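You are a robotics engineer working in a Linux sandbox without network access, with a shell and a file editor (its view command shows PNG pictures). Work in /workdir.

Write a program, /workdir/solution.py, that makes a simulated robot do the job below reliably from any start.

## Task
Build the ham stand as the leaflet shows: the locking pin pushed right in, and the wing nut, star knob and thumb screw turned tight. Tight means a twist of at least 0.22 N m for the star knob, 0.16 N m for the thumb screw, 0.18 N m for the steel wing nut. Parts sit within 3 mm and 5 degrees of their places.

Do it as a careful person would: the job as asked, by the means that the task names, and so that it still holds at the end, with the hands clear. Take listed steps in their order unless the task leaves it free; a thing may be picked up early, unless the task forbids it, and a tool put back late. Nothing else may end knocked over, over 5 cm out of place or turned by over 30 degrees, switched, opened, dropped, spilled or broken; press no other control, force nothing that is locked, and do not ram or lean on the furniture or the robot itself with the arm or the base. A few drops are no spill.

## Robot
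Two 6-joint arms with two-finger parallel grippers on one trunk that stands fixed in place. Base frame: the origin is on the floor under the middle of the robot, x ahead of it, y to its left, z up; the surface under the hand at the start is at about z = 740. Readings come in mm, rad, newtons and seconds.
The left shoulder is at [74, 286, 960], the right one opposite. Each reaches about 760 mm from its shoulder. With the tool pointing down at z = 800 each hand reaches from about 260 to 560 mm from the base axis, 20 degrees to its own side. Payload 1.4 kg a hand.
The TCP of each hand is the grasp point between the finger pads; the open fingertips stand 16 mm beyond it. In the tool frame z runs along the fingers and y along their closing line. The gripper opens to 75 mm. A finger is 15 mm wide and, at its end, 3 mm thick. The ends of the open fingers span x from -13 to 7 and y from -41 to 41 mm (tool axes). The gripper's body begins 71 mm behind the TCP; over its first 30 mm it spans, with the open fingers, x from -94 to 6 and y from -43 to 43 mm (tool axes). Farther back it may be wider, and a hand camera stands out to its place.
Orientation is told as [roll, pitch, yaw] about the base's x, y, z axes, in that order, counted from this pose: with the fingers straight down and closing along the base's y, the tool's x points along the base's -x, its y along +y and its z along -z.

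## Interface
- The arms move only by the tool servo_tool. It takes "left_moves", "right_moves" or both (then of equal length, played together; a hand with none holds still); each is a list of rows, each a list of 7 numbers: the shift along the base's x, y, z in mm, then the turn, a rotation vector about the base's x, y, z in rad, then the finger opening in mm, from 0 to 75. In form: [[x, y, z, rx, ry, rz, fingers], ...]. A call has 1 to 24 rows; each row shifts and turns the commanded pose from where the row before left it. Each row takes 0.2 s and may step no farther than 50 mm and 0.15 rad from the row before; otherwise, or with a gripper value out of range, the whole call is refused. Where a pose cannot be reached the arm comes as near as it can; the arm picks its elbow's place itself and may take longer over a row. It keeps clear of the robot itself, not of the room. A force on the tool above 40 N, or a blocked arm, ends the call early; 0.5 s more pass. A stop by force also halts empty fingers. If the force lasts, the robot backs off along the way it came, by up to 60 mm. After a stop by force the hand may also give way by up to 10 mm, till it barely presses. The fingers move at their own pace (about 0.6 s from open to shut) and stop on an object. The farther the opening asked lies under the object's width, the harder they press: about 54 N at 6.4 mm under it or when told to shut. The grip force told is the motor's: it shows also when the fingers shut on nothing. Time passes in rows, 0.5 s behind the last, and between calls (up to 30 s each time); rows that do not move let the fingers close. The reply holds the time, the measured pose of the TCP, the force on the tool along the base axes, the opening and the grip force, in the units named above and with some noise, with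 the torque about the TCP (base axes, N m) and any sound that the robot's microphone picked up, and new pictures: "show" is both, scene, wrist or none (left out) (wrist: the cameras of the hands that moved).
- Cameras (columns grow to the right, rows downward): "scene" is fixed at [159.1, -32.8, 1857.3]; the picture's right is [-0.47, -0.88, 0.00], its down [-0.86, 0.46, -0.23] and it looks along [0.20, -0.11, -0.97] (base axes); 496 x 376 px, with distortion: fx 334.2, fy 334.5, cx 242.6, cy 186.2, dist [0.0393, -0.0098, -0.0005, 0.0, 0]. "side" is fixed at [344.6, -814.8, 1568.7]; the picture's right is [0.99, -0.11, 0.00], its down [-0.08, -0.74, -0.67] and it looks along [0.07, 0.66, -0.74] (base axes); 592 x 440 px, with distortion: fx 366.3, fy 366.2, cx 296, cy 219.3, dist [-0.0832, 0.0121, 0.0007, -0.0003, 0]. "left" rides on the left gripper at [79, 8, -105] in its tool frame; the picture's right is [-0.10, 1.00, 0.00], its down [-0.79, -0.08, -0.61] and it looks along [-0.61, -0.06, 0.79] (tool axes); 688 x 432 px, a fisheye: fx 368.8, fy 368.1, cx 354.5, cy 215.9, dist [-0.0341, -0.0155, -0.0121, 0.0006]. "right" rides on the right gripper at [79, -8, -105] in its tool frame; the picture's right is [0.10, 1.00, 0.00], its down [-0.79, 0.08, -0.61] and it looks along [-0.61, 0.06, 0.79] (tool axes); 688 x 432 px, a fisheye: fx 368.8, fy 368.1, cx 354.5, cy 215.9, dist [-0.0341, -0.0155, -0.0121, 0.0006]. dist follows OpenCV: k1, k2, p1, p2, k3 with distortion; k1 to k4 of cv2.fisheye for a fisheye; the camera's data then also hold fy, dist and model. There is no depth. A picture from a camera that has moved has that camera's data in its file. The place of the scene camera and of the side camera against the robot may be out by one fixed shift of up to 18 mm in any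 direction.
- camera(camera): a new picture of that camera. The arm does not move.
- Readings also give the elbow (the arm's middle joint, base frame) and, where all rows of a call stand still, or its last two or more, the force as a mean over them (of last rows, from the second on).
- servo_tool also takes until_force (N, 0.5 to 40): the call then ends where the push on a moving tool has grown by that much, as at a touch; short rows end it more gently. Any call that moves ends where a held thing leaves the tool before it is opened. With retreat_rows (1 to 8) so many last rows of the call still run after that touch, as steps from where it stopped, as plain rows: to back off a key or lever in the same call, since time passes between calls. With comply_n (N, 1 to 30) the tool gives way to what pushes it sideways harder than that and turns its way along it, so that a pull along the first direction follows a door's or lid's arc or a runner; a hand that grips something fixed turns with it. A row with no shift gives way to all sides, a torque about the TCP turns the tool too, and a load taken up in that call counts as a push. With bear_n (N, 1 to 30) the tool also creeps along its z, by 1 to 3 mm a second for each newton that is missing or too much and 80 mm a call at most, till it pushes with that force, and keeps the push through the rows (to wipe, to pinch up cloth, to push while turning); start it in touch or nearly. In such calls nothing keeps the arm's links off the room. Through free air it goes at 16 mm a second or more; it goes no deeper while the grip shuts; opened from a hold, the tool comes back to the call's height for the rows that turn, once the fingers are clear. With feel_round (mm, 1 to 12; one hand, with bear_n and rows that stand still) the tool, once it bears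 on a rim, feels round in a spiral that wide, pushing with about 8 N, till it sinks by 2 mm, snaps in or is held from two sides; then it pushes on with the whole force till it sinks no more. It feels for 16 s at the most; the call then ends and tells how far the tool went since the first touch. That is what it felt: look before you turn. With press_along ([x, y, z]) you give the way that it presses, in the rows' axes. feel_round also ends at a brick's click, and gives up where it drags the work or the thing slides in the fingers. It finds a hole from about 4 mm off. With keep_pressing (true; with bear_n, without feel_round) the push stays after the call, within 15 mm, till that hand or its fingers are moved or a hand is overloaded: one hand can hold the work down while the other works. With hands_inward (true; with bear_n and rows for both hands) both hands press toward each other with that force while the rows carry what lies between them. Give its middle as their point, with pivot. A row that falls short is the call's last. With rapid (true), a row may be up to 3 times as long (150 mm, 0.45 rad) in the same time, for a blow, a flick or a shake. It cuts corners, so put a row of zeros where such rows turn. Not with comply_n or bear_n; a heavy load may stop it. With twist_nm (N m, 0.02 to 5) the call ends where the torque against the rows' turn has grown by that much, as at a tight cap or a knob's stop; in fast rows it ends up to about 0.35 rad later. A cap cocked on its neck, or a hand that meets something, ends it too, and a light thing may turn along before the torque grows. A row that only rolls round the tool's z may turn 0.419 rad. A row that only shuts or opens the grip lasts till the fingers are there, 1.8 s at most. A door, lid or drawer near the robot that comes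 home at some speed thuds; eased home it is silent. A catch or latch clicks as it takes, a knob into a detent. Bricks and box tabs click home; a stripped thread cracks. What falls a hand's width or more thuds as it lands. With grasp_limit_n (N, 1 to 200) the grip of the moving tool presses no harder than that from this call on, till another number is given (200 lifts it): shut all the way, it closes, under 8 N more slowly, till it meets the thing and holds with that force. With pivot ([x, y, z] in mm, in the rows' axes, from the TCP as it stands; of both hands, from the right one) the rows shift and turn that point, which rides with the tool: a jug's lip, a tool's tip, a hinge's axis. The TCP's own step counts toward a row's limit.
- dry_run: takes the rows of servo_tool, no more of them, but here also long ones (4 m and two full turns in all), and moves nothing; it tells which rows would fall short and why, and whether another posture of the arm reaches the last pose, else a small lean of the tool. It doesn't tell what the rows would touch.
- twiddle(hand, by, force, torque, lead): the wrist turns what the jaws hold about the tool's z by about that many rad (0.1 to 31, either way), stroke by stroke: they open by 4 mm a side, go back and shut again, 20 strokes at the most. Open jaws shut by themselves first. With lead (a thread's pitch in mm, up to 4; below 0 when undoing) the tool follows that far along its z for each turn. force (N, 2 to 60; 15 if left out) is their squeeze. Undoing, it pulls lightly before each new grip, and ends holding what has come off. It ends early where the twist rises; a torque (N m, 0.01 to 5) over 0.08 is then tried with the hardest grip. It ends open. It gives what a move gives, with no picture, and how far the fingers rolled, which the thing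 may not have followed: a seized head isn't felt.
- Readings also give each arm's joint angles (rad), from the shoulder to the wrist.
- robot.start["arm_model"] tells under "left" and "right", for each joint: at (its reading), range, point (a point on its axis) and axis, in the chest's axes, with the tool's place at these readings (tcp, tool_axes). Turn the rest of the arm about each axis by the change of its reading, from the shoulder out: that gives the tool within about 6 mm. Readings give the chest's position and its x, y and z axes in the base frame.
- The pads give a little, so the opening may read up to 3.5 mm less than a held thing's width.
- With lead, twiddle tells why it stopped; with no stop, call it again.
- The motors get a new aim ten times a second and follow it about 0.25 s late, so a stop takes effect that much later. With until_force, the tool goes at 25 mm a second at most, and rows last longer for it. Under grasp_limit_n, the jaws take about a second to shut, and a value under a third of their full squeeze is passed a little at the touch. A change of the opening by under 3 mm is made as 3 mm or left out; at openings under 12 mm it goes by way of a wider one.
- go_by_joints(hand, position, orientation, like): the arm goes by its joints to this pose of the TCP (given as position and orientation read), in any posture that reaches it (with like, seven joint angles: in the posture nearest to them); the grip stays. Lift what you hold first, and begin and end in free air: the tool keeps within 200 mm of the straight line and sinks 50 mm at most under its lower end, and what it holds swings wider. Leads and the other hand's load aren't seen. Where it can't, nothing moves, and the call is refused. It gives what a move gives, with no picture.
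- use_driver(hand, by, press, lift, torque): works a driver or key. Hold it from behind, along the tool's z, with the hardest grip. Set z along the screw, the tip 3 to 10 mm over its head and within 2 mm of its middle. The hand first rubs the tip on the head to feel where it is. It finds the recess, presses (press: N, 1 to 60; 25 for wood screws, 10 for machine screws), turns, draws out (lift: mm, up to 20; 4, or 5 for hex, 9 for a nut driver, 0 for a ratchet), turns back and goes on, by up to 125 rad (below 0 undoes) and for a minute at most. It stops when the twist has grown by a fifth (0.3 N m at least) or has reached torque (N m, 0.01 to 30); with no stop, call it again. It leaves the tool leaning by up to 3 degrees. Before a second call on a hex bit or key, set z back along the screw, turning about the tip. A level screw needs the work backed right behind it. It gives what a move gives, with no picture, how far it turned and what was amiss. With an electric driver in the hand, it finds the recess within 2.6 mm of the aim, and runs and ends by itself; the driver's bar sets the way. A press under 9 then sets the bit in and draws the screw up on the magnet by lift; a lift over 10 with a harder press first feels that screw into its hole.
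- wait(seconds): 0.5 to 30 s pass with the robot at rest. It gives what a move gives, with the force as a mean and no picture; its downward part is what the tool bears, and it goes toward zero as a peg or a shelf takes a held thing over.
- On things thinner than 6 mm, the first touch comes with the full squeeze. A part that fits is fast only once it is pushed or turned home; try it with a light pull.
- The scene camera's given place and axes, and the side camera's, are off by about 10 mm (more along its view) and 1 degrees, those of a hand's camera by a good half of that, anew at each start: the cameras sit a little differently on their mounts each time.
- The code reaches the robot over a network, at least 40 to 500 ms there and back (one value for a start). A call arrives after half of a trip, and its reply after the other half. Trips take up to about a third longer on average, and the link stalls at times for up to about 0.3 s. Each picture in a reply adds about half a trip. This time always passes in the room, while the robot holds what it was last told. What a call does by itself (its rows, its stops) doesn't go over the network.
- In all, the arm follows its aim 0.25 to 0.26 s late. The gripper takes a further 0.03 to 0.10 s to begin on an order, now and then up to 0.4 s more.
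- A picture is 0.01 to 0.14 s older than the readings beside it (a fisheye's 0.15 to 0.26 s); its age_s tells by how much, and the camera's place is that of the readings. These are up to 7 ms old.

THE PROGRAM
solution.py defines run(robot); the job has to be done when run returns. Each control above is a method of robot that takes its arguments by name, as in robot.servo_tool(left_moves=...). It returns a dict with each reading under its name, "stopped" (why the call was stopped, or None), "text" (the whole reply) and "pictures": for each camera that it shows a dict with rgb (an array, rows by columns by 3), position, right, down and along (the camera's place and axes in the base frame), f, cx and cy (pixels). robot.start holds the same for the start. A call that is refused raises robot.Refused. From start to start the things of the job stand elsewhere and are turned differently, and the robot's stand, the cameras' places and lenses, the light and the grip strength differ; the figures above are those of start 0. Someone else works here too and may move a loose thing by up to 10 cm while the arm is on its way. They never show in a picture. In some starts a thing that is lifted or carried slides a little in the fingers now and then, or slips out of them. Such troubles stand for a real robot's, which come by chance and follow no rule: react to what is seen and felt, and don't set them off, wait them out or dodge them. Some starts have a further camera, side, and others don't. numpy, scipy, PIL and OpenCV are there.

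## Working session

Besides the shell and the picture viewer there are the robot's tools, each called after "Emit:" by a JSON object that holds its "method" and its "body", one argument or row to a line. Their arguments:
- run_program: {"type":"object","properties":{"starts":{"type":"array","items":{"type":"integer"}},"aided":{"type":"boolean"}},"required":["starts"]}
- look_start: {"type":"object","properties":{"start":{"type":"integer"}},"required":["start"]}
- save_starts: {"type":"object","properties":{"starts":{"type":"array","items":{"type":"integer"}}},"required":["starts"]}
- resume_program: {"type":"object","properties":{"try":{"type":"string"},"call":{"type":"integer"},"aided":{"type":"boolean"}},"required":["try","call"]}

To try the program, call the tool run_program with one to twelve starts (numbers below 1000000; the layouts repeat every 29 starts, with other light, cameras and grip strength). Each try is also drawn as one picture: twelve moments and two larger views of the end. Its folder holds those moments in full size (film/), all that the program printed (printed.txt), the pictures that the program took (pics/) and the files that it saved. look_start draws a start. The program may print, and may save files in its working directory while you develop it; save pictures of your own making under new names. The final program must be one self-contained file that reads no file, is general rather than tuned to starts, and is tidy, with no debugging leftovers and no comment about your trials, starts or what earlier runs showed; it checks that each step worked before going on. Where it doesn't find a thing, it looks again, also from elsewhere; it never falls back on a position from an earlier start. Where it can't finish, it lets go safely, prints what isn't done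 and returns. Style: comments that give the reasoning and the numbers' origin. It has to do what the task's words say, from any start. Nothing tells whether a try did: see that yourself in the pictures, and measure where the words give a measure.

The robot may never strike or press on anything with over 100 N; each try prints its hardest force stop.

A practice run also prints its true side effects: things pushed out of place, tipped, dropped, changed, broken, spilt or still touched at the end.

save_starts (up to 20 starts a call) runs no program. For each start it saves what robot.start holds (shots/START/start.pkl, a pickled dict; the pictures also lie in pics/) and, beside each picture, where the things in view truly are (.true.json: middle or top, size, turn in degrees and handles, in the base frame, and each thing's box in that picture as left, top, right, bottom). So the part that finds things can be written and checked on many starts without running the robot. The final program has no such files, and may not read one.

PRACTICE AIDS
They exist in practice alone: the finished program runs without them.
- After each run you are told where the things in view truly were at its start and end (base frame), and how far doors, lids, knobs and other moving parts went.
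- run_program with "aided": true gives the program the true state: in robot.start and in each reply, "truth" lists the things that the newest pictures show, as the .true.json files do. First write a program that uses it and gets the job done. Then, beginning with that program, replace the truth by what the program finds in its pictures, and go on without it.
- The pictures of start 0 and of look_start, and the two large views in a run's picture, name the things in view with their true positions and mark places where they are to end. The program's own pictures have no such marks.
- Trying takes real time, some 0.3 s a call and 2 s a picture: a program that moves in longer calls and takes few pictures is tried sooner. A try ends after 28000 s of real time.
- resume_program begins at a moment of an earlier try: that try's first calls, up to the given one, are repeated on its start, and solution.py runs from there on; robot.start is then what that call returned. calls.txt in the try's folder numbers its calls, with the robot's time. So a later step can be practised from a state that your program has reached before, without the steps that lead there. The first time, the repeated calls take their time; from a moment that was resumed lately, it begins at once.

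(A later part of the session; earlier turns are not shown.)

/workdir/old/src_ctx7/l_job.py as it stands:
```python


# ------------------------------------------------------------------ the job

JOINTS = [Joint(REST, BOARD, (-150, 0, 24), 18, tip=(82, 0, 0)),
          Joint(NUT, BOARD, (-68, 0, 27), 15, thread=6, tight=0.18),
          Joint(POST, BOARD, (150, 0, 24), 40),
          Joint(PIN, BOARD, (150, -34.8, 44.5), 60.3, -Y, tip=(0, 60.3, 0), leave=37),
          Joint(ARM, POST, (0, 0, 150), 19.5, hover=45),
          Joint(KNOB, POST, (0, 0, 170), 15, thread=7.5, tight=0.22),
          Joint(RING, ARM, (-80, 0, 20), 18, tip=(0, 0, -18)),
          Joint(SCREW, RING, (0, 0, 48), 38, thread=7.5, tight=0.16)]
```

```bash
cd /workdir; cat src/g_search.py
```

```text
# ------------------------------------------------------------------ finding things

def ramp(values, low, high):
    return ((values - low) / (high - low)).clip(0, 1)


class Shot:
    """A picture with the state of the arm that took it, kept for searching."""

    def __init__(self, arm, view):
        self.arm, self.view, self.state = arm, view, (arm.motors, arm.slack)
        hand = inv(arm.camera.local)
        self.screens = [(fingers(round(2 * arm.opening) / 2), hand, 1.5), (PALM, hand, 1.5)]
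        self.clear = ~(self.cover(*self.screens[0][:2]) | self.cover(*self.screens[1][:2]))
        self.camera = arm.camera.pose

    @contextlib.contextmanager
    def revisit(self):
        """Thinks of the arm as it stood for this picture."""
        arm = self.arm
        now, (arm.motors, arm.slack) = (arm.motors, arm.slack), self.state
        arm.shake()
        yield
        arm.motors, arm.slack = now
        arm.shake()

    def cover(self, model, seen):
        """The pixels that a model covers, with a rim of 3 px."""
        mask = np.zeros(self.view.rgb.shape[:2], np.uint8)
        for solid in model.solids:
            ends = solid.points[[edge[:2] for edge in solid.edges]]
            points = apply(seen, np.linspace(ends[:, 0], ends[:, 1], 9).reshape(-1, 3))
            points = points[points[:, 2] > 5]
            if len(points):
                cv2.fillConvexPoly(mask, cv2.convexHull(self.view.project(points).astype(np.int32)), 1)
        return cv2.dilate(mask, np.ones((7, 7), np.uint8)) > 0

    def at(self, image, points):
        """Values of an image at a grid of points of the room, and whether each is in view."""
        pixels = self.view.project(apply(inv(self.camera), points))
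        return sample(image, pixels), self.view.inside(pixels) & (sample(self.clear.astype(np.uint8), pixels) > 0)

    def colours(self, green):
        """How wooden, steely and dark each pixel is against the table's green.

        Red over green exceeds the table's by 0.15 on steel and 0.45 on wood;
        green over blue by 0.4 on wood; the knob is a third as bright.
        """
        light, red, yellow = np.moveaxis(self.view.channels - green, 2, 0)
        wood = ramp(red, 0.15, 0.3) * ramp(yellow, 0.05, 0.2)
        dark = ramp(-light, 0.6, 0.95) * (1 - wood)
        return {"wood": wood, "dark": dark, "steel": ramp(red, 0.04, 0.11) * (1 - wood) * (1 - dark)}


def level_grid(low, high, cell, height):
    x, y = np.meshgrid(np.arange(low[0], high[0], cell), np.arange(low[1], high[1], cell), indexing="ij")
    return np.dstack([x, y, np.full(x.shape, height)])


class Finder:
    """Searches the table for things by colour and shape, and confirms them by their edges."""

    # Inward swing, reach, pitch and inward turn of the hand for a round of pictures. Together
    # they show each spot of the table at least twice; 1000 mm up the hand passes over everything.
    ROUND = [(60, 300, 0, -70), (45, 250, 10, -35), (25, 380, 10, 10), (-15, 350, 10, 105),
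             (0, 300, 10, -20), (-15, 350, 0, -70)]

    def __init__(self, bench):
        self.bench, self.green = bench, {}

    def station(self, arm, swing, reach, pitch, turn, height=1000):
        yaw = -arm.side * swing * DEG
        place = (60 + reach * np.cos(yaw), 300 * arm.side + reach * np.sin(yaw), height)
        return arm.solve(tool_pose(place, yaw, pitch * DEG) @ yawed(arm.side * turn * DEG))[0]

    def park(self, arm):
        goal = self.station(arm, -22, 220, 10, 0, 1020)
        if abs(arm.joints - goal).max() > 0.1:
            self.bench.travel(arm, goal)

    def round(self):
        shots = []
        for arm in self.bench.arms:
            self.park(self.bench.other(arm))
            for station in self.ROUND:
                with contextlib.suppress(Trouble):
                    self.bench.travel(arm, self.station(arm, *station), 0, 15)  # shut fingers hide the least
                    shots.append(Shot(arm, arm.look()))
        return shots

    def calibrate(self):
        """Finds the board and learns the arms' errors from it; gives the pictures."""
        bench, shots = self.bench, self.round()
        self.find_table(shots)
        self.find_board(shots)
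        for arm in bench.arms[::-1]:
            self.park(bench.other(arm))
            for _ in range(5):
                with contextlib.suppress(Trouble):
                    bench.travel(arm, self.telling_view(arm))
                    view = arm.look()
                    bench.observe(arm, view, bench.things[BOARD])
                    shots.append(Shot(arm, view))
        for shot in shots:
            with shot.revisit():
                shot.camera = shot.arm.camera.pose
        self.find_table(shots)
        return shots

    def survey(self, shots):
        self.find_leaflet(shots)
        for kind in (HOLDER, ARM, POST, PIN, RING, REST, KNOB, SCREW, NUT):
            self.find(kind, shots)
        self.bench.floor = TABLE - 1  # a fingertip may graze it

    def find_table(self, shots):
        """The table's colour in each camera, and where that colour ends."""
        grid = level_grid((100, -900), (1100, 900), 8, TABLE)
        votes = np.zeros(grid.shape[:2])
        for arm in self.bench.arms:
            seen = [(shot, *shot.at(shot.view.channels, grid)) for shot in shots if shot.arm is arm]
            # Nothing else there has so little red in it as the table.
            middle = (abs(grid[..., :2] - (450, 0)) < (250, 450)).all(axis=-1)
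            colours = np.vstack([values[ok & middle] for _, values, ok in seen])
            self.green[arm] = np.median(colours[colours[:, 1] < np.percentile(colours[:, 1], 60)], axis=0)
            for shot, values, ok in seen:
                votes += ok * np.where(abs(values - self.green[arm])[..., 1:].max(axis=-1) < 0.07, 1, -1)
        rows, columns = np.nonzero(cv2.erode((votes > 0).astype(np.uint8), np.ones((5, 5), np.uint8)))
        self.bench.area = np.percentile(grid[rows, columns, :2], [0.2, 99.8], axis=0) + [[-16], [16]]

    def find_leaflet(self, shots):
        """It stands on a patch of table that no picture shows, facing the robot; green shows before and beside it."""
        grid, board = level_grid((100, -900), (1100, 900), 8, TABLE), self.bench.things[BOARD]
        free = np.zeros(grid.shape[:2])
        for shot in shots:
            values, ok = shot.at(shot.view.channels, grid)
            free = np.maximum(free, ok & (abs(values - self.green[shot.arm])[..., 1:].max(axis=-1) < 0.07))
        free[BOARD.model.distance(apply(inv(board.pose), grid + 10 * Z)) < 8] = 0.5
        found = []
        for yaw in np.arange(-135, -45, 2) * DEG:
            x, y, _ = np.moveaxis(apply(yawed(-yaw), level_grid((-320, -320), (321, 321), 8, 0)), -1, 0)
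            inside = (abs(x) < 206) & (y > 4) & (y < 190)
            before, beside = (abs(x) < 210) & (abs(y + 12) < 10), (abs(abs(x) - 225) < 12) & (abs(y - 40) < 50)
            scores = cv2.filter2D(free, -1, sum(sign * part / part.sum() for sign, part in ((-2, inside), (1, before), (1, beside))))
            found.append((scores.max(), yawed(yaw, grid.reshape(-1, 3)[scores.argmax()])))
        score, where = max(found, key=lambda entry: entry[0])
        if score > 1:  # of 2
            self.bench.add(LEAFLET).lay(where, 8, 0.03)

    def find_board(self, shots):
        bench = self.bench
        guess = self.candidates(BOARD, shots)[0][1]
        shots = sorted(shots, key=lambda shot: -self.share(shot, BOARD, guess))
        # Before they are calibrated, the cameras are up to 20 mm and some degrees off.
        ends = [self.weigh(BOARD, guess @ turn, shots, [10, 10, 8, 0.03, 0.03, 0.04]) for turn in BOARD.alike]
        board = bench.add(BOARD)
        bench.table.blur([15, 15, 0, 0, 0, 0.04], guess)
        board.lay(max(ends, key=lambda end: end[0])[1], 0.1, 0.0005)
        count = 0
        for shot in shots:
            if self.share(shot, BOARD, board.pose) > 0.3:
                with shot.revisit():
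                    count += bench.observe(shot.arm, shot.view, board, 0.5, shot.screens)
        if count < 3:
            raise Trouble("the board is not found")

    def telling_view(self, arm):
        """Link angles that show the board and at which the arm's pose is least sure."""
        bench, board = self.bench, self.bench.things[BOARD]
        joints = bench.rng.uniform([-0.4, -0.8, 0.7, -0.6, 0.6, -1.8], [1.1, 1.0, 2.4, 1.4, 2.5, 1.8], (3000, 6))
        tools = forward(arm.side, joints)[0]
        seen = apply(inv(tools @ arm.camera.local), board.middle[None])[:, 0]
        # The middle of the picture's free half lies 16 degrees above its centre.
        good = (unit(seen) @ (0, -0.28, 0.96) > 0.95) & (seen[:, 2] < 480) & (tools[:, 0, 3] < 520)
        joints = joints[good & (arm.solve(tools)[1] > 0.08)][:60]
        joints = joints[bench.clearance(arm, joints, arm.opening) > 20]
        if not len(joints):
            raise Trouble("no view of the board")
        doubts = []
        for angles in joints:
            slopes = arm.features(angles, np.sign(arm.joints - angles))[:, :-6]
            doubt = slopes @ bench.belief.covariance[arm.slot, arm.slot][:-6, :-6] @ slopes.T
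            lever = np.diag([1, 1, 1, 150, 150, 150]) @ jacobian(arm.side, angles)
            doubts.append(np.trace(lever @ doubt @ lever.T))
        return joints[np.argmax(doubts)]

    def viewpoints(self, arm, points, used=(), rise=55 * DEG, ignore=(), others=(None,)):
        """(cost, link angles) of the best place for a camera to see some points from, if there is one.

        It is near, about rise above level, far in angle from the camera places already used,
        and clear of the other arm at each of some link angles.
        """
        bench, rng, count, middle = self.bench, self.bench.rng, 9000, np.mean(points, axis=0)
        high, around = rng.normal(rise, 0.3, count).clip(0.1, 1.5), rng.uniform(0, 2 * np.pi, count)
        ways = np.column_stack([np.cos(high) * np.cos(around), np.cos(high) * np.sin(around), np.sin(high)])
        least = 130 + 1.2 * np.linalg.norm(points - middle, axis=1).max()
        distance = least + rng.exponential(60, count)
        right = unit(np.cross(ways, rng.normal(size=(count, 3))))
        cameras = np.tile(np.eye(4), (count, 1, 1))
        # The part of the picture that the fingers leave free lies 17 degrees above its centre.
        cameras[:, :3, :3] = np.stack([right, np.cross(right, ways), -ways], axis=-1) @ rot(-17 * DEG * X)
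        cameras[:, :3, 3] = middle + ways * distance[:, None]
        joints, reach = arm.solve(cameras @ inv(arm.camera.local))
        costs = (distance - least) / 60 + 2 * abs(high - rise) + 0.05 / reach.clip(0.01) + 0.3 * abs(joints - arm.joints).max(axis=1)
        for place in used:
            costs += 4 * (ways @ unit(place - middle)).clip(0) ** 4
        order = [k for k in np.argsort(costs) if reach[k] > 0.08]
        other = bench.other(arm)
        screens = [(thing.model, thing.pose) for thing in bench.things.values() if thing not in ignore]
        screens.append((hand_body(round(other.opening)), other.pose))
        links, best = LINK_SHARES @ forward(other.side, other.joints)[1], (np.inf, None)
        while order and costs[order[0]] < best[0]:
            free, order = np.array(order[:200]), order[200:]
            for angles in others:
                free = free[bench.clearance(arm, joints[free], 0, others=angles) > 22] if len(free) else free
            for k in free[costs[free] < best[0]]:
                eye = cameras[k, :3, 3]
                hidden = np.any([model.hides(apply(inv(where), eye), apply(inv(where), points)) for model, where in screens], axis=0)
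                behind = (cdist(np.linspace(eye, middle, 12), links) < LINK_RADII).any()
                best = min(best, (costs[k] + 8 * max(hidden.mean(), behind), joints[k]), key=lambda entry: entry[0])
        return best

    def close_looks(self, points, count, ignore=(), rise=50 * DEG, before=()):
        """Pictures of some points from near by, each from another side than those before."""
        bench, shots = self.bench, []
        for _ in range(count + 2):
            used = [shot.camera[:3, 3] for shot in (*before, *shots)]
            options = [(*self.viewpoints(arm, points, used, rise, ignore), arm) for arm in bench.arms if not arm.held]
            _, joints, arm = min(options, key=lambda option: option[0])
            with contextlib.suppress(Trouble):
                if joints is not None:
                    self.park(bench.other(arm))
                    bench.travel(arm, joints, 0)
                    view = arm.look()
                    bench.scan(arm, view, ())
                    shots.append(Shot(arm, view))
            if len(shots) == count:
                break
        return shots

    def locate(self, thing):
        """Makes sure of where a loose thing lies: it looks where the thing was, then round there, then all over the table."""
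        was, wrong = thing.middle, []
        if not thing.lost and self.confirm(thing):
            return
        for near in (True, False, True, False)[int(was[2] < TABLE):]:
            # Till the thing is found the hands keep above its full height.
            for arm in self.bench.arms:
                self.park(arm)
            self.bench.floor = TABLE + min(2 * thing.model.radius, 190)
            shots = self.close_looks(was + box(both(80), both(80), (0,)), 3, (thing,), 65 * DEG) if near else self.round()
            self.bench.floor = TABLE - 1
            for _ in range(2):
                if self.find(thing.kind, shots, was[:2] + [[-220], [220]] if near else None, wrong):
                    if self.confirm(thing):
                        return
                    wrong.append(thing.middle)
        raise Trouble(f"the {thing.kind.name} is not found")

    def confirm(self, thing):
        """Close looks tell whether a thing is about where it is believed to be, and how it lies there."""
        kind = thing.kind
        shots = self.close_looks(apply(thing.pose, kind.skin), 2, (thing,))
        reach = kind.model.radius + 20
        if not shots or not self.find(kind, shots, thing.middle[:2] + [[-reach], [reach]]):
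            return False
        if kind is POST:  # its cross hole shows only from low down
            foot = kind.skin[kind.skin[:, 2] < 40]
            shots += self.close_looks(apply(thing.pose, foot), 1, (thing,), 20 * DEG)
        evidence, count = np.zeros(len(kind.alike)), 0
        for shot in shots:
            with shot.revisit():
                count += self.bench.observe(shot.arm, shot.view, thing)
                evidence += [self.bench.fit(shot.arm, shot.view, thing, turn=turn).evidence for turn in kind.alike]
        note('confirm', kind.name, count, len(shots), evidence.round(1))
        if evidence.argmax():
            thing.lay(thing.pose @ kind.alike[evidence.argmax()], 2, 2 / kind.model.radius)
        return count >= min(len(shots), 2)

    def share(self, shot, kind, where):
        return shot.at(shot.view.channels, apply(where, kind.skin)[None])[1].mean()

    def candidates(self, kind, shots, area=None):
        """Poses at which the thing's colour fills its cross-sections and ends at their rims, best first."""
        images = []
        for shot in shots:  # what is explained by a known thing says nothing
            colours = shot.colours(self.green[shot.arm])
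            known = np.zeros(shot.clear.shape, np.float32)
            for other in self.bench.others(kind):
                covered = shot.cover(other.model, inv(shot.camera) @ other.pose)
                known = np.maximum(known, covered * (1 if other.kind is LEAFLET else colours[other.kind.colour]))
            images.append(np.dstack([colours[kind.colour], 1 - known]).astype(np.float32))
        low, high = self.bench.area if area is None else np.clip(area, *self.bench.area)
        cell = float(np.clip(kind.model.radius / 18, 2.5, 8))
        pad = int((kind.model.radius + 30) / cell)
        yaws = np.linspace(0, 2 * np.pi, int(np.clip(kind.model.radius / 2, 24, 72)), endpoint=False)
        rng, found = np.random.default_rng(0), []
        for rest in kind.rests + kind.perches:
            rest = shifted(rest, -apply(rest, kind.model.middle) * (1, 1, 0))
            levels = []
            for height in np.percentile(apply(rest, kind.skin)[:, 2], [15, 50, 85]) - 1:
                grid, total, weight = level_grid(low, high, cell, height), 0.02, 0.3
                for shot, image in zip(shots, images):
                    values, ok = shot.at(image, grid)
                    trust = ok * values[..., 1] * 300 ** 2 / ((grid - shot.camera[:3, 3]) ** 2).sum(axis=-1)
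                    total, weight = total + trust * values[..., 0], weight + trust
                local = level_grid((-pad * cell,) * 2, (pad * cell,) * 2, cell, height)
                inside = kind.model.gap(apply(inv(rest), local)) < 1.5
                away = cv2.distanceTransform((~inside).astype(np.uint8), cv2.DIST_L2, 3) * cell
                rim = (away > cell) & (away < 8 + 2 * cell)
                levels.append((np.pad((total / weight) ** 1.5, 2 * pad, constant_values=0.2).astype(np.float32),
                               [rng.permutation(local[part])[:70] for part in (inside, rim)]))
            # Only spots with much of the colour about them are worth all the turns.
            size = 2 * int(0.4 * kind.model.radius / cell) + 3
            dense = cv2.blur(sum(level for level, _ in levels), (size, size))[2 * pad:-2 * pad, 2 * pad:-2 * pad]
            dense -= 0.7 * cv2.blur(dense, (3 * size, 3 * size))
            i, j = np.unravel_index(np.argsort(-dense, axis=None)[:2500], dense.shape)
            scores = np.zeros((len(yaws), len(i)))
            for score, yaw in zip(scores, yaws):
                for level, parts in levels:
                    for sign, points in zip((1, -1), parts):
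                        steps = np.round(apply(yawed(yaw), points)[:, :2] / cell).astype(int) + 2 * pad
                        cells = (i * level.shape[1] + j)[:, None] + steps @ (level.shape[1], 1)
                        score += sign * level.ravel()[cells].mean(axis=1) / len(levels)
            for _ in range(3):
                k, n = np.unravel_index(scores.argmax(), scores.shape)
                found.append((scores[k, n], yawed(yaws[k], grid[i[n], j[n]] * (1, 1, 0)) @ rest))
                near = np.hypot(i - i[n], j - j[n]) * cell < 0.3 * kind.model.radius + 8
                for turn in kind.same:
                    twin = found[-1][1] @ turn @ inv(rest)
                    if twin[2, 2] > 0.9:
                        scores[np.outer(abs(wrap(yaws - heading(twin[:3, 0]))) < 0.7, near)] = -1
        return sorted((entry for entry in found if self.vacant(kind, entry[1])), key=lambda entry: -entry[0])

    def vacant(self, kind, where):
        """Whether a pose leaves the known things their room."""
        skin = apply(where, kind.skin)
        return all((other.model.gap(apply(inv(other.pose), skin)) < -3).mean() < 0.1 for other in self.bench.others(kind))

    def weigh(self, kind, where, shots, sigma=None):
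        """Fits a guess in the three best pictures; gives the evidence and the mean of the fitted poses."""
        middle = apply(where, kind.model.middle)
        shots = sorted(shots, key=lambda shot: -self.share(shot, kind, where) / norm(shot.camera[:3, 3] - middle))[:3]
        size = max(kind.model.radius / 70, 1)
        root = adjoint(inv(where) @ pose(middle)) * (sigma or [3 * size, 3 * size, 1.5, 0.012, 0.012, 0.12 / size])
        fits = []
        for shot in shots:
            back = inv(shot.camera)
            screens = shot.screens + [(other.model, back @ other.pose, -0.3) for other in self.bench.others(kind)]
            fits.append(Fit(shot.view, kind.model, back @ where, root @ root.T, screens))
        weights = np.array([max(fit.evidence, 0) + 1e-3 for fit in fits])
        moved = where @ from_twist(weights @ [fit.twist for fit in fits] / weights.sum())
        turn = rotvec(moved[:3, :3] @ where[:3, :3].T)[2]
        where = shifted(turned(where, middle, turn * Z), (apply(moved, kind.model.middle) - middle) * (1, 1, 0))
        return sum(fit.evidence for fit in fits) / max(sum(fit.count for fit in fits), 10), where

    def find(self, kind, shots, area=None, wrong=()):
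        """Looks for a thing in some pictures, except at places known to be wrong, and if it is there believes so."""
        guesses = [(score, guess) for score, guess in self.candidates(kind, shots, area)
                   if all(norm((apply(guess, kind.model.middle) - place)[:2]) > 15 for place in wrong)]
        best, answer, self.log = 0.1, None, []
        for score, guess in guesses[:5]:
            if score > max(0.7 * guesses[0][0], 0.1):
                for turn in kind.alike:
                    evidence, where = self.weigh(kind, guess @ turn, shots)
                    self.log.append((kind, score, evidence, where))
                    if evidence + score > best:
                        best, answer = evidence + score, where
        if answer is not None:
            self.bench.add(kind).lay(answer, 3, min(4 / kind.model.radius, 0.15))
        return answer is not None
```

```bash
cd /workdir; cat src/h_plans.py src/i_hands.py
```

```text
# ------------------------------------------------------------------ choosing grasps

BACK = pose((0, 0, -40))  # the open hand comes and goes along its fingers, from this far
LIFT = 45 * Z             # enough to draw the ring and the screw out of the holder


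class Grasp:
    """The tool's pose in a part's frame, the width that it holds and how far it opens to take it."""

    def __init__(self, tool, width, depth, play, skew=0.0, cost=0.0):
        self.tool, self.width, self.depth, self.skew, self.cost = tool, width, depth, skew, cost
        self.opening = min(round(width + play + 45 * skew), OPEN)

    def holds(self, opening):
        """Whether shut fingers stand this far apart on the part. Their pads give a little."""
        return max(self.width - 5, 0.4) < opening < self.width + 2.5 + 30 * self.skew


@functools.lru_cache(maxsize=None)
def grasps(kind, skew=0.0):
    """All ways to hold a part. Skewed ones only serve to fetch a part that lies badly."""
    out = []
    for middle, axis, width in kind.pinches:
        across = unit(np.cross(axis, np.cross(X if abs(axis[2]) > 0.7 else Z, axis)))
        turns = [rot(skew * rot(axis * angle * DEG) @ across) for angle in range(0, 360, 45)]
        # The pads grip near their tips: the part lies 5 to 12 mm beyond the TCP.
        depths = [(5, 16, 0), (9, 16, 0.15), (12, 16 if width > 10 else 8, 0.6)]
        for turn, (depth, play, cost), sign, angle in itertools.product(
                turns if skew else turns[:1], depths, (1, -1), np.arange(0, 360, 7.5)):
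            along = rot(axis * angle * DEG) @ across
            axes = turn @ np.column_stack([np.cross(sign * axis, along), sign * axis, along])
            grasp = Grasp(pose(middle - depth * axes[:, 2], axes), width, depth, play, skew,
                          cost + norm(middle - kind.model.middle) / 50 + 4 * skew)
            wide = hand_balls(grasp.opening)
            balls = np.vstack([wide, wide + (0, 0, -20, 0), wide if skew else hand_balls(round(width + 4))])
            if (kind.model.gap(apply(grasp.tool, balls[:, :3])) - balls[:, 3]).min() > 0:
                out.append(grasp)
    return out


@functools.lru_cache(maxsize=None)
def pokes():
    """All ways to set the shut fingertips on the end of the pin's head. The straighter, the stiffer the arm."""
    out = []
    for axes in Rotation.random(3000, 0).as_matrix():
        tool = pose((0, -25.7, 0) - axes @ (2, 0, 16), axes)
        points = apply(tool, hand_balls(0)[:, :3])
        beyond = points[(abs(points[:, [0, 2]]) < 11).all(axis=1), 1].max() + 25.7
        if axes[2, 2] < 0 and beyond < 6:
            out.append(Grasp(shifted(tool, -beyond * Y), 0, 16, 0, cost=2 * (1 - axes[1, 2])))
    return out


class Planner:
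    """Weighs grasps by how well the arms reach them and how free the hand stays."""

    def __init__(self, bench):
        self.bench, self.rng, self.tried = bench, bench.rng, []

    def wear(self, thing, arm, holds):
        """A grasp that has been tried before, and its neighbours, cost more, so that a new attempt differs."""
        tools, costs = np.array([grasp.tool for grasp in holds]), np.zeros(len(holds))
        for old in (grasp.tool for what, hand, grasp in self.tried if (what, hand) == (thing, arm)):
            costs += np.exp(-(((tools - old)[:, :3] * (2, 2, 2, 0.07)) ** 2).sum(axis=(1, 2)))
        return costs + [grasp.cost for grasp in holds]

    def costs(self, arm, thing, tools, openings, shift):
        """The cost of holding a thing at each tool pose, of moving it by shift and of coming or leaving empty.

        openings has two columns: the fingers open, and shut on the thing.
        """
        joints, room = arm.solve(np.array([tools, tools @ BACK, shifted(tools, shift)]))
        room = room.min(axis=0)
        gaps, ignore = np.where(room > 0.04, np.inf, 0), (thing, self.bench.other(arm))
        for stage, shut in ((0, 0), (1, 0), (2, 1), (0, 1)):
            for opening in np.unique(openings[:, shut]):
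                index = np.flatnonzero((openings[:, shut] == opening) & (gaps > 0.9))
                if len(index):
                    gaps[index] = np.minimum(gaps[index], self.bench.clearance(arm, joints[stage, index], opening, ignore))
        return np.where(gaps > 0.9, 0.1 / room.clip(0.04) + 1.5 / gaps.clip(0.9), np.inf)

    def table(self, arm, thing, holds, poses, shift, allowed=True):
        """Costs for each pose of the thing (rows) and each of some grasps (columns)."""
        tools, openings = np.array([grasp.tool for grasp in holds]), np.array([(grasp.opening, grasp.width) for grasp in holds])
        out = np.full((len(poses), len(holds)), np.inf)
        rows, columns = np.nonzero(np.broadcast_to(allowed, out.shape))
        for first in range(0, len(rows), 3000):
            i, j = rows[first:first + 3000], columns[first:first + 3000]
            out[i, j] = self.costs(arm, thing, np.array(poses)[i] @ tools[j], openings[j], shift)
        return out

    def spots(self, thing):
        """Free places on the table, in all safe ways of lying, in random order."""
        bench, kind = self.bench, thing.kind
        for _ in range(20000):
            rest = kind.stands[self.rng.integers(len(kind.stands))]
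            place = self.rng.uniform((bench.area[0, 0] + 30, -480, 0), (600, 450, 0))
            where = yawed(self.rng.uniform(0, 2 * np.pi), place) @ shifted(rest, -apply(rest, kind.model.middle) * (1, 1, 0))
            skin = apply(where, kind.skin)
            if (skin[:, :2] > bench.area[0] + 20).all() and (skin[:, :2] < bench.area[1] - 20).all() and all(
                    other.model.distance(apply(inv(other.pose), skin)).min() > 25
                    for other in bench.things.values() if other is not thing):
                yield where

    def draw(self, costs):
        """A random index, the likelier the cheaper."""
        return np.argmin(costs - self.rng.gumbel(size=len(costs)) * 0.7)

    def meeting(self, thing, giver, given, taken):
        """The cost and the thing's pose of a hand-over between two grasps."""
        bench, taker = self.bench, self.bench.other(giver)
        for one, two in ((given, taken), (taken, given)):
            balls = hand_balls(one.opening)
            balls = np.vstack([balls, balls + (0, 0, -20, 0)])
            if (hand_body(two.opening).gap(apply(inv(two.tool) @ one.tool, balls[:, :3])) - balls[:, 3]).min() < 6:
                return np.inf, None
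        poses = np.tile(np.eye(4), (400, 1, 1))
        poses[:, :3, :3] = Rotation.random(400, self.rng).as_matrix()
        poses[:, :3, 3] = self.rng.uniform((300, -120, 860), (500, 120, 1050), (400, 3))
        ends = [(giver, given), (taker, taken)]
        room = np.min([arm.solve(poses @ grasp.tool @ back)[1] for arm, grasp in ends for back in (np.eye(4), BACK)], axis=0)
        for k in np.argsort(-room)[:4]:
            if room[k] > 0.15:
                joints = {arm: arm.solve(poses[k] @ grasp.tool @ np.array([np.eye(4), BACK]))[0] for arm, grasp in ends}
                if all(bench.clearance(arm, joints[arm], grasp.opening, (thing, bench.other(arm)), (thing.kind, inv(grasp.tool))).min() > 25
                       and bench.clearance(arm, joints[arm], grasp.opening, (thing,), others=joints[bench.other(arm)][0]).min() > 3
                       for arm, grasp in ends):
                    return 0.2 / room[k], poses[k]
        return np.inf, None

    def choose(self, thing, ends):
        """The next leg toward a goal, where ends holds each arm's cost of each grasp there.

        Gives the hand and the grasp to take the thing with, the pose to bring it to
        if that grasp does not do for the goal, and the other hand's grasp if it takes over there.
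        """
        arms, holds = self.bench.arms, grasps(thing.kind)
        ends = {arm: ends[arm] + self.wear(thing, arm, holds) for arm in arms}
        legs = [(np.inf,)]
        for skew in (0.0, 12 * DEG, 24 * DEG, 36 * DEG):
            firsts = grasps(thing.kind, skew) if skew else holds
            starts = {arm: self.table(arm, thing, firsts, [thing.pose], LIFT)[0] for arm in arms}
            for arm in () if skew else arms:
                total = starts[arm] + ends[arm]
                legs.append((total.min(), arm, holds[total.argmin()], None, None))
            starts = {arm: costs + self.wear(thing, arm, firsts) for arm, costs in starts.items() if costs.min() < np.inf}
            for count, spot in enumerate(itertools.islice(self.spots(thing), 300 if starts else 0)):
                # A second grip costs 3; the longer the search, the less it asks.
                if min(leg[0] for leg in legs) < 4 + count / 25:
                    break
                for arm, costs in starts.items():
                    taker = self.bench.other(arm)
                    if not skew and ends[taker].min() < np.inf:
                        i, j = self.draw(costs), self.draw(ends[taker])
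                        cost, where = self.meeting(thing, arm, holds[i], holds[j])
                        legs.append((3.5 + (costs[i] + cost + ends[taker][j]) / 2, arm, holds[i], where, holds[j]))
                    if skew and spot[2, :3] @ thing.pose[2, :3] < 0.99:
                        continue  # a skewed grip is too loose to turn the part over
                    total = costs + self.table(arm, thing, firsts, [spot], LIFT, costs < np.inf)[0]
                    if total.min() < np.inf:
                        rest = min((ends[hand] + self.table(hand, thing, holds, [spot], LIFT, ends[hand] < np.inf)[0]).min()
                                   for hand in arms)
                        # If no grip leads on from there, the part is at least brought within good reach.
                        rest = min(rest, 22 + norm(spot[:2, 3] - (330, 0)) / 100)
                        legs.append((3 + (total.min() + rest) / 2, arm, firsts[total.argmin()], spot, None))
            if starts:
                break
        best = min(legs, key=lambda leg: leg[0])
        if best[0] == np.inf:
            raise Trouble(f"no hand can take the {thing.kind.name}")
        note('leg', thing.kind.name, round(best[0], 1), best[1].name, 'w', best[2].width, 'skew', round(best[2].skew, 2), 'direct' if best[3] is None else 'handover' if best[4] else 'spot')
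        return best[1:]


# ------------------------------------------------------------------ taking and putting

class Hands:
    """Takes, carries and sets down parts, looking before each step."""

    def __init__(self, finder):
        self.finder, self.bench = finder, finder.bench
        self.planner = Planner(self.bench)

    def go(self, arm, tool, opening=None):
        joints, room = arm.solve(tool)
        if room < 0.01:
            raise Trouble(f"the {arm.name} arm does not reach")
        self.bench.travel(arm, joints, opening)

    def watch(self, arm, *things):
        """Looks at what the hand holds and at some more things; tells whether these were in their places."""
        view = arm.look()
        if arm.held:
            self.check_grip(arm, view)
        return self.bench.scan(arm, view, things)

    def check_grip(self, arm, view):
        """A held part may have slid or swung between the pads."""
        arm.held.nudge(0.2)
        self.bench.observe(arm, view, arm.held, wary=True)

    def close_on(self, arm, thing, grasp, stages=((16, 2), (0, 1))):
        """Comes in by stages, each a look and then a move to so far short, within so many mm."""
        self.go(arm, thing.pose @ grasp.tool @ BACK, grasp.opening)
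        for back, within in stages:
            if not self.watch(arm, thing):
                raise Trouble(f"the {thing.kind.name} is not where it was")
            arm.settle(thing.pose @ grasp.tool @ pose(-back * Z), within, grasp.depth * Z)
        arm.clasp(0)
        arm.grip = grasp
        if not grasp.holds(arm.opening):
            raise Trouble(f"the grip on the {thing.kind.name} is {arm.opening} mm wide")

    def take(self, arm, thing, grasp):
        self.close_on(arm, thing, grasp)
        # The pads centre the part and square it to themselves.
        sigma = np.array([1, 0.3, 1, 0.02, 0.04, 0.02]) + grasp.skew * np.array([3, 3, 3, 0.5, 0.5, 0.5])
        thing.put(arm, arm.pose @ inv(grasp.tool), sigma, arm.pose @ pose(grasp.depth * Z))
        arm.held = thing
        arm.friction.blur(20)
        giver = self.bench.other(arm)
        if giver.held is thing:
            self.let_go(giver)
            self.finder.park(giver)
        else:
            arm.follow(arm.line(shifted(arm.pose, LIFT), 6))
        self.watch(arm)

    def let_go(self, arm):
        """Opens the hand at ease and draws it back along its fingers."""
        arm.relax()
        arm.held = None
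        arm.clasp(arm.grip.opening)
        arm.friction.blur(20)
        arm.follow(arm.line(arm.pose @ BACK, 5))

    def set_down(self, arm, spot):
        thing, table = arm.held, self.bench.table
        local = inv(table.pose) @ spot

        def tool(height):
            return shifted(table.pose @ local, height * Z) @ inv(thing.local)
        self.go(arm, tool(LIFT[2]))
        self.watch(arm)
        arm.settle(tool(8), 1.5)
        arm.follow(arm.line(tool(-3), 2), free=False)
        thing.lay(table.pose @ local, 3, 4 / thing.model.radius)
        self.let_go(arm)
        self.watch(arm, thing)

    def put_away(self, arm):
        """Lays what a hand holds on any free spot."""
        thing = arm.held
        for spot in itertools.islice(self.planner.spots(thing), 1000):
            if self.planner.costs(arm, thing, (spot @ inv(thing.local))[None], np.array([(arm.grip.opening, arm.opening)]), LIFT) < 1.5:
                return self.set_down(arm, spot)
        raise Trouble(f"there is no place to put down the {thing.kind.name}")

    def fetch(self, thing, ends):
        """Gets a thing into a hand with a grasp that does for its goal; gives that hand."""
        for _ in range(4):
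            arm, grasp, where, taken = self.planner.choose(thing, ends)
            self.finder.park(self.bench.other(arm))
            self.planner.tried.append((thing, arm, grasp))
            self.take(arm, thing, grasp)
            if where is None:
                return arm
            if taken:
                self.go(arm, where @ inv(thing.local))
                self.watch(arm)
                self.take(self.bench.other(arm), thing, taken)
                return self.bench.other(arm)
            self.set_down(arm, where)
        raise Trouble(f"the {thing.kind.name} does not get into a good grip")
```

```bash
cd /workdir; cat src/j_fitting.py src/k_threads.py src/l_job.py
```

```text
# ------------------------------------------------------------------ fitting

class Joint:
    """Where a part belongs on its host.

    seat is its pose there, out the way out and tip the point of it that meets
    the host first. Heights count from the seat: at hover it is clear of the host,
    at stroke it meets the hole's mouth, from leave on it stays by itself and
    at thread it slides no farther. tight is the twist that a thread needs.
    """

    def __init__(self, kind, host, seat, stroke, out=Z, tip=(0, 0, 0), hover=0, leave=0, thread=0, tight=0):
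        self.kind, self.host, self.seat, self.out, self.tip = kind, host, pose(seat), out, np.array(tip)
        self.hover, self.stroke, self.leave, self.thread = max(hover, stroke + 12), stroke, max(leave, thread), thread
        self.tight = tight


class Fitting:
    """Puts one part onto its host."""

    def __init__(self, hands, joint):
        self.hands, self.finder, self.bench, self.joint = hands, hands.finder, hands.bench, joint
        self.thing, self.host = self.bench.add(joint.kind), self.bench.add(joint.host)
        self.arm, self.helper, self.turn = None, None, np.eye(4)

    @property
    def out(self):
        return self.host.pose[:3, :3] @ self.joint.out

    def place(self, height, turn=None):
        return self.host.pose @ shifted(self.joint.seat, height * self.joint.out) @ (self.turn if turn is None else turn)

    def tool(self, height):
        return self.place(height) @ inv(self.thing.local)

    def offset(self):
        """How far the part's tip is out of its seat, and how far aside."""
        miss = apply(self.thing.pose, self.joint.tip) - apply(self.place(0), self.joint.tip)
        return miss @ self.out, norm(np.cross(miss, self.out))

    def tables(self):
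        """Each arm's costs of fitting the part, for each of its like turns and each grasp."""
        joint, holds, out = self.joint, grasps(self.joint.kind), {}
        tools = np.array([[self.place(joint.stroke, turn) @ grasp.tool for grasp in holds] for turn in joint.kind.same])
        for arm in self.bench.arms:
            # A camera behind the hole's mouth is of little help, and one straight over it sees no height.
            facing = unit((tools @ arm.camera.local)[..., :3, 3] - apply(self.place(joint.stroke), joint.tip)) @ self.out
            # The part may sit some mm off in the grip. A grip that has to leave it half way costs 4 more.
            out[arm] = np.interp(facing, (0, 0.4, 0.82, 1), (5, 0, 0, 1.5)) + np.min([
                4 * (lowest > joint.thread) + self.hands.planner.table(
                    arm, self.thing, holds, [self.place(lowest, turn) for turn in joint.kind.same], self.out * (joint.hover - lowest))
                for lowest in {max(height - 4, 0) for height in (joint.thread, joint.leave)}], axis=0)
        return out

    def bring(self):
        """Fetches the part and holds it over its place."""
        joint, tables = self.joint, self.tables()
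        if min(costs.min() for costs in tables.values()) == np.inf:
            raise Trouble(f"no hand reaches the place of the {joint.kind.name}")
        self.arm = self.hands.fetch(self.thing, {arm: costs.min(axis=0) for arm, costs in tables.items()})
        self.helper = None
        self.turn = joint.kind.same[tables[self.arm][:, grasps(joint.kind).index(self.arm.grip)].argmin()]
        self.hands.go(self.arm, self.tool(joint.hover))

    def call_helper(self):
        """The other hand's camera looks on from the side; if it did already, from a new one."""
        helper, joint, skin = self.bench.other(self.arm), self.joint, self.joint.kind.skin
        points = apply(self.place(joint.stroke + 5), skin[np.linalg.norm(skin - joint.tip, axis=1) < 30])
        used = [arm.camera.pose[:3, 3] for arm in filter(None, (self.arm, self.helper))]
        others = None, self.arm.solve(self.tool(joint.thread))[0]
        cost, joints = self.finder.viewpoints(helper, points, used, 30 * DEG, (self.thing,), others)
        note('helper cost', cost)
        self.helper = None
        if joints is not None:
            with contextlib.suppress(Trouble):
                self.bench.travel(helper, joints, 0)
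                self.helper = helper

    def watch(self):
        """Both cameras look at the part and its host."""
        for arm in filter(None, (self.arm, self.helper)):
            self.hands.watch(arm, self.host, *[self.thing] * (arm.held is None))

    def aim(self, gap, within):
        self.arm.settle(self.tool(self.joint.stroke + gap), within, apply(self.thing.local, self.joint.tip), self.out)

    def advance(self, height, radius):
        self.arm.wiggle(self.tool(height), self.out, radius, apply(self.thing.local, self.joint.tip))
        self.host.jolt()

    def enter(self, depth=2.5):
        """Gets the part's tip at least so deep onto its host."""
        arm, stroke = self.arm, self.joint.stroke
        for attempt in range(10):
            self.aim(8, 2)
            if attempt % 3 == 0:
                self.call_helper()
            self.watch()
            if self.host.unseen > 3:
                raise Trouble(f"the {self.joint.host.name} is not where it was")
            arm.follow(arm.line(self.tool(stroke + 4), 1))  # all joints take up the way in, and show their friction
            self.aim(3, 0.8)
            note('  aimed', np.round(self.offset(), 1))
            # The arm is soft: 6 mm too far press with about 2 N.
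            self.advance(stroke - depth - 4, 1.5 + 0.3 * attempt)
            self.watch()
            height, aside = self.offset()
            note('enter', attempt, round(height - stroke, 1), round(aside, 1))
            if height < stroke - depth and aside < min(stroke - height, 4.5):
                return
            arm.follow(arm.line(self.tool(stroke + 8), 3))
        raise Trouble(f"the {self.joint.kind.name} does not go on")

    def lowest(self):
        """How far in the hand can lead the part, the way it has come to hold it."""
        grip, heights = self.arm.grip, np.linspace(self.joint.leave, self.joint.thread, 20)
        costs = self.hands.planner.costs(self.arm, self.thing, np.array([self.tool(height) for height in heights]),
                                         np.tile((grip.opening, grip.width), (20, 1)), 0 * Z)
        return heights[np.minimum.accumulate(costs < np.inf)].min(initial=self.joint.leave)

    def sink(self):
        """Leads the part on to its seat, backing off a little where it catches."""
        caught, lowest = 0, self.lowest()
        while caught < 5:
            height = self.offset()[0]
            aim = max(height - 12, lowest - 4)
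            if caught:
                self.arm.follow(self.arm.line(self.tool(height + 2), 2), free=False)
            self.advance(aim, 1 + 0.5 * caught)
            if aim < lowest or self.offset()[0] > aim + 4:
                self.watch()
                note('sink', caught, np.round(self.offset(), 1), 'lowest', lowest)
                if self.offset()[0] < lowest + 2.2:
                    return
                caught += self.offset()[0] > height - 2
        if self.offset()[0] > lowest + 3.7:  # less may be the pictures' error
            raise Trouble(f"the {self.joint.kind.name} does not go home")

    def release(self):
        self.arm.relax()
        height = np.clip(self.offset()[0], self.joint.thread, self.joint.leave)
        self.turn = np.eye(4)  # all its like turns are the same thing, and its own riders count from this one
        self.thing.put(self.host, self.place(height), [0.4, 0.4, 0.4, 0.008, 0.008, 0.008])
        self.hands.let_go(self.arm)
        self.watch()

    def fit(self):
        self.bring()
        mark(self, 'hover')
        self.enter()
        self.sink()
        self.release()
        mark(self, 'placed')

    def finish(self):
        """A part that has caught on its way is taken off and put on anew."""
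        if not self.home():
            self.fit()

    def home(self):
        return self.offset()[0] < 2.5

    def guesses(self):
        """Poses at which the part may stand on its host."""
        return [self.thing.pose] + [self.place(height) for height in np.arange(0, self.joint.stroke, 5)]

    def inspect(self):
        """Measures in close looks how the part stands on its host; tells whether two of them show it there."""
        thing, shots, sigma = self.thing, [], [0.5, 0.5, 1.5, 0.015, 0.015, 2 / self.thing.model.radius]
        for _ in range(3):
            shots += self.finder.close_looks(apply(thing.pose, self.joint.kind.skin), 2, (thing,), 35 * DEG, shots)

            def fits(where):
                thing.put(self.host, where, sigma if self.joint.out[2] else np.array(sigma)[[0, 2, 1, 3, 5, 4]])
                for shot in shots[-2:]:
                    with shot.revisit():
                        yield self.bench.fit(shot.arm, shot.view, thing).evidence
            list(fits(max(self.guesses(), key=lambda where: sum(fits(where)))))
            count = 0
            for shot in shots:
                with shot.revisit():
                    count += self.bench.observe(shot.arm, shot.view, thing)
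            note('inspect', thing.kind.name, count, len(shots), np.round(self.offset(), 1), tr_note(self))
            if count > 1:
                return True
        return False

    def attempt(self):
        """Does what is still to be done of this step."""
        if self.thing.parent is self.host and not self.inspect():
            self.thing.lose()
        if self.thing.parent is not self.host:
            self.finder.locate(self.thing)
            self.fit()
        self.finish()
        if not (self.inspect() and self.home()):
            raise Trouble(f"the {self.joint.kind.name} is not home")

    def clear(self):
        """Empties both hands, without dropping anything, and takes them away."""
        for arm in sorted(self.bench.arms, key=lambda arm: bool(arm.held)):
            if arm.held:
                height, aside = self.offset()
                if aside < 10 and height < self.joint.hover:
                    arm.follow(arm.line(shifted(arm.pose, (self.joint.hover - height) * self.out), 3), free=False)
                self.hands.put_away(arm)
            elif arm.order == 0 and arm.opening > 0.5:
                self.hands.let_go(arm)
            self.finder.park(arm)


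class Pinning(Fitting):
    """The pin goes in level, beside the upright. Where no grip can follow it all the way, the fingertips push it home."""

    def guesses(self):
        return [self.thing.pose] + [self.place(height, lying(Y, roll)) for height in np.arange(0, 45, 5) for roll in (0, 30, -30)]

    def finish(self):
        for _ in range(3):
            if not super().home():
                self.push()

    def push(self):
        height, square = self.offset()[0], np.eye(4)
        options = [(cost + poke.cost, arm, poke) for arm in self.bench.arms for poke, cost in zip(
            pokes(), self.hands.planner.table(arm, self.thing, pokes(), [self.place(0, square)], self.out * (height + 15))[0])]
        cost, arm, poke = min(options, key=lambda option: option[0])
        if cost == np.inf:
            raise Trouble("no finger reaches the locking pin")
        if arm is not self.arm:
            self.finder.park(self.bench.other(arm))
            self.arm, self.helper = arm, None

        def tool(height):
            return self.place(height, square) @ poke.tool

        def tip():
            return (apply(arm.pose, 16 * Z) - apply(tool(0), 16 * Z)) @ self.out
        self.hands.go(arm, tool(height + 15), 0)
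        self.watch()
        arm.settle(tool(self.offset()[0] + 6), 1, 16 * Z, self.out)
        for _ in range(8):
            # The pin slides under 2 N; from 6 N on the whole stand does.
            before = tip()
            arm.follow(arm.line(tool(max(before - 12, -3)), 2), free=False, lead=arm.strain(-2 * self.out))
            note('  push', round(before, 1), round(tip(), 1), arm.force)
            if tip() < -1 or before - tip() < 0.5:
                break
        self.thing.local = shifted(self.thing.local, self.joint.out * (np.clip(tip(), 0, height) - self.offset()[0]))
        self.thing.blur([0.1, 2, 0.1, 0.003, 0.2, 0.003])
        self.host.blur([1, 3, 0, 0, 0, 0.015])
        arm.follow(arm.line(tool(tip() + 15), 3))
        self.watch()


# ------------------------------------------------------------------ threads

class Screwing(Fitting):
    """Turns a part down its thread, stroke by stroke. Its angle counts from its host's x; it falls as the part tightens."""

    LENGTH = 6 * 2 * np.pi  # from where a thread takes to its seat; measured, and the same for all three

    def __init__(self, hands, joint):
        super().__init__(hands, joint)
        level = joint.kind.pinches[0][0][2]
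        # Grips on the part's widest level, from above or aside.
        self.holds = [grasp for grasp in grasps(joint.kind)
                      if grasp.depth == 5 and grasp.tool[2, 2] < 0.01 and abs(apply(grasp.tool, 5 * Z)[2] - level) < 1]
        self.start, self.turned, self.tight = 0.0, 0.0, False
        self.snag = -1.0    # how far it had turned when it last resisted
        self.idle = [0.06]  # N m that the reading shows while the thread runs free

    def angle(self):
        return heading((inv(self.host.pose) @ self.thing.pose)[:3, 0])

    def after(self, turn):
        """The part's pose after so much more of a turn."""
        return self.place(self.joint.thread * max(1 - (self.turned + turn) / self.LENGTH, 0), yawed(self.angle() - turn))

    def release(self):
        super().release()
        self.start, self.turned, self.tight, self.snag = self.angle(), 0.0, False, -1.0

    def guesses(self):
        return [self.after(0) @ yawed(turn) for turn in np.arange(0, 2 * np.pi / len(self.joint.kind.same) - 0.1, 15 * DEG)]

    def home(self):
        return self.tight and (self.turned > self.LENGTH - 1 or super().home())

    def runs(self, arm):
        """For each grip, how far the arm can turn the part from where it is, and let go."""
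        runs = np.full(len(self.holds), -np.inf)
        for turn in np.arange(0, np.clip(self.LENGTH + 0.7 - self.turned, 0.7, 3.3), 0.1):
            going = (runs > turn - 0.15) | (turn == 0)
            runs[self.hands.planner.table(arm, self.thing, self.holds, [self.after(turn)], 0 * Z, going)[0] < 3] = turn
        return runs

    def twist(self):
        """By how many N m the part resists more than a free thread does."""
        arm = self.arm
        return (arm.torque + np.cross(arm.pose[:3, 3] - self.thing.pose[:3, 3], arm.force) / 1000) @ self.out - np.median(self.idle)

    def grip(self):
        """Takes hold for the longest stroke and gives its length.

        It prefers the same hand, upright fingers, and a paddle's faces to its edges, off which the pads slide at 0.4 to 0.6 N m.
        """
        options = [(run - 0.5 * grasp.tool[2, 2] - grasp.cost - 0.15 * (grasp.width > 10) + 0.4 * (arm is self.arm), run, arm, grasp)
                   for arm in self.bench.arms for grasp, run in zip(self.holds, self.runs(arm)) if run > 0.15]
        if not options:
            raise Trouble(f"no hand can turn the {self.joint.kind.name}")
        _, run, self.arm, grasp = max(options, key=lambda option: option[0])
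        self.finder.park(self.bench.other(self.arm))
        self.hands.close_on(self.arm, self.thing, grasp, ((0, 1.3),))
        self.turned += wrap(self.start - self.turned - self.angle())
        note('stroke', self.arm.name, round(run / DEG), 'lean', round(np.arccos(-grasp.tool[2, 2]) / DEG), 'op', self.arm.opening, round(self.turned / 2 / np.pi, 2), np.round(self.offset(), 1), end='')
        return run

    def stroke(self):
        """Turns the part as far as one grip goes, or until it is tight."""
        run = self.grip()
        arm, grip, asked, got = self.arm, inv(self.after(0)) @ self.arm.pose, 0.0, 0.0
        while asked < run - 0.02 and not self.tight:
            # On its seat the twist grows by 0.7 to 1.4 N m a rad, so the steps there are short.
            past = self.turned - self.snag
            step = 0.04 if past < 0.1 else 0.12 if past < 0.5 else max(self.LENGTH - 0.8 - self.turned, 0.12)
            turns = np.linspace(asked, min(asked + step, run), int(min(step, run) / 0.09) + 3)[1:]
            path, asked = arm.through([self.after(turn - got) @ grip for turn in turns]), turns[-1]
            stopped = arm.follow(path, free=False, twist_nm=0.3)
            turn = -heading((inv(self.after(0)) @ arm.pose @ inv(grip))[:3, 0])
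            self.thing.put(self.host, self.after(turn), [0.05, 0.05, 0.1, 0.002, 0.002, 0.08])
            self.turned, got = self.turned + turn, got + turn
            if stopped or self.twist() > 0.1:
                self.snag = self.turned
            elif step > 0.5:
                self.idle.append(self.twist() + np.median(self.idle))
            note(f' {self.twist():.2f}', end='')
            if not arm.grip.holds(arm.opening):
                raise Trouble(f"the pads have slid off the {self.joint.kind.name}")
            # Two readings in a row must pass the mark by three times their noise.
            if self.twist() > self.joint.tight + 0.08:
                arm.clasp(0)
                self.tight = self.twist() > self.joint.tight + 0.07
            if stopped or len(path) < len(turns):
                break
        note('', arm.opening, 'TIGHT' * bool(self.tight))
        self.hands.let_go(arm)
        self.host.jolt()

    def finish(self):
        self.helper, self.tight = None, False
        for _ in range(120):
            if not self.tight and self.turned < 1.5 * self.LENGTH:
                self.stroke()


# ------------------------------------------------------------------ the job

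# In the leaflet's order.
STEPS = [(Fitting, Joint(REST, BOARD, (-150, 0, 24), 18, tip=(82, 0, 0))),
         (Screwing, Joint(NUT, BOARD, (-68, 0, 27), 15, thread=6, tight=0.18)),
         (Fitting, Joint(POST, BOARD, (150, 0, 24), 40)),
         (Pinning, Joint(PIN, BOARD, (150, -34.8, 44.5), 60.3, -Y, tip=(0, 60.3, 0), leave=37)),
         (Fitting, Joint(ARM, POST, (0, 0, 150), 19.5, hover=45)),
         (Screwing, Joint(KNOB, POST, (0, 0, 170), 15, thread=7.5, tight=0.22)),
         (Fitting, Joint(RING, ARM, (-80, 0, 20), 18, tip=(0, 0, -18))),
         (Screwing, Joint(SCREW, RING, (0, 0, 48), 38, thread=7.5, tight=0.16))]


class Job:
    def __init__(self, robot):
        self.bench = Bench(robot)
        self.finder = Finder(self.bench)
        self.hands, self.steps, self.done = Hands(self.finder), [], 0

    def survey(self):
        self.finder.survey(self.finder.calibrate())
        self.steps = [way(self.hands, joint) for way, joint in STEPS]

    def build(self):
        for step in self.steps[self.done:]:
            mark(step, 'begin')
            for attempt in range(8):
                try:
                    if attempt:  # whatever went wrong may also have moved the stand
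                        step.clear()
                        self.finder.locate(self.bench.things[BOARD])
                    step.attempt()
                    break
                except Trouble as trouble:
                    troubled(trouble)
                    print(f"Trying again: {trouble}.")
            else:
                raise Trouble(f"the {step.joint.kind.name} does not get into its place")
            self.done += 1

    def leave(self):
        for step in self.steps[min(self.done, len(STEPS) - 1):][:1] * 3:
            with contextlib.suppress(Trouble):
                return step.clear()


def run(robot):
    job = Job(robot)
    try:
        job.survey()
        job.build()
    except Trouble as trouble:
        print(f"Giving up: {trouble}. Not done:", ", ".join(joint.kind.name for _, joint in STEPS[job.done:]))
    finally:
        job.leave()
```

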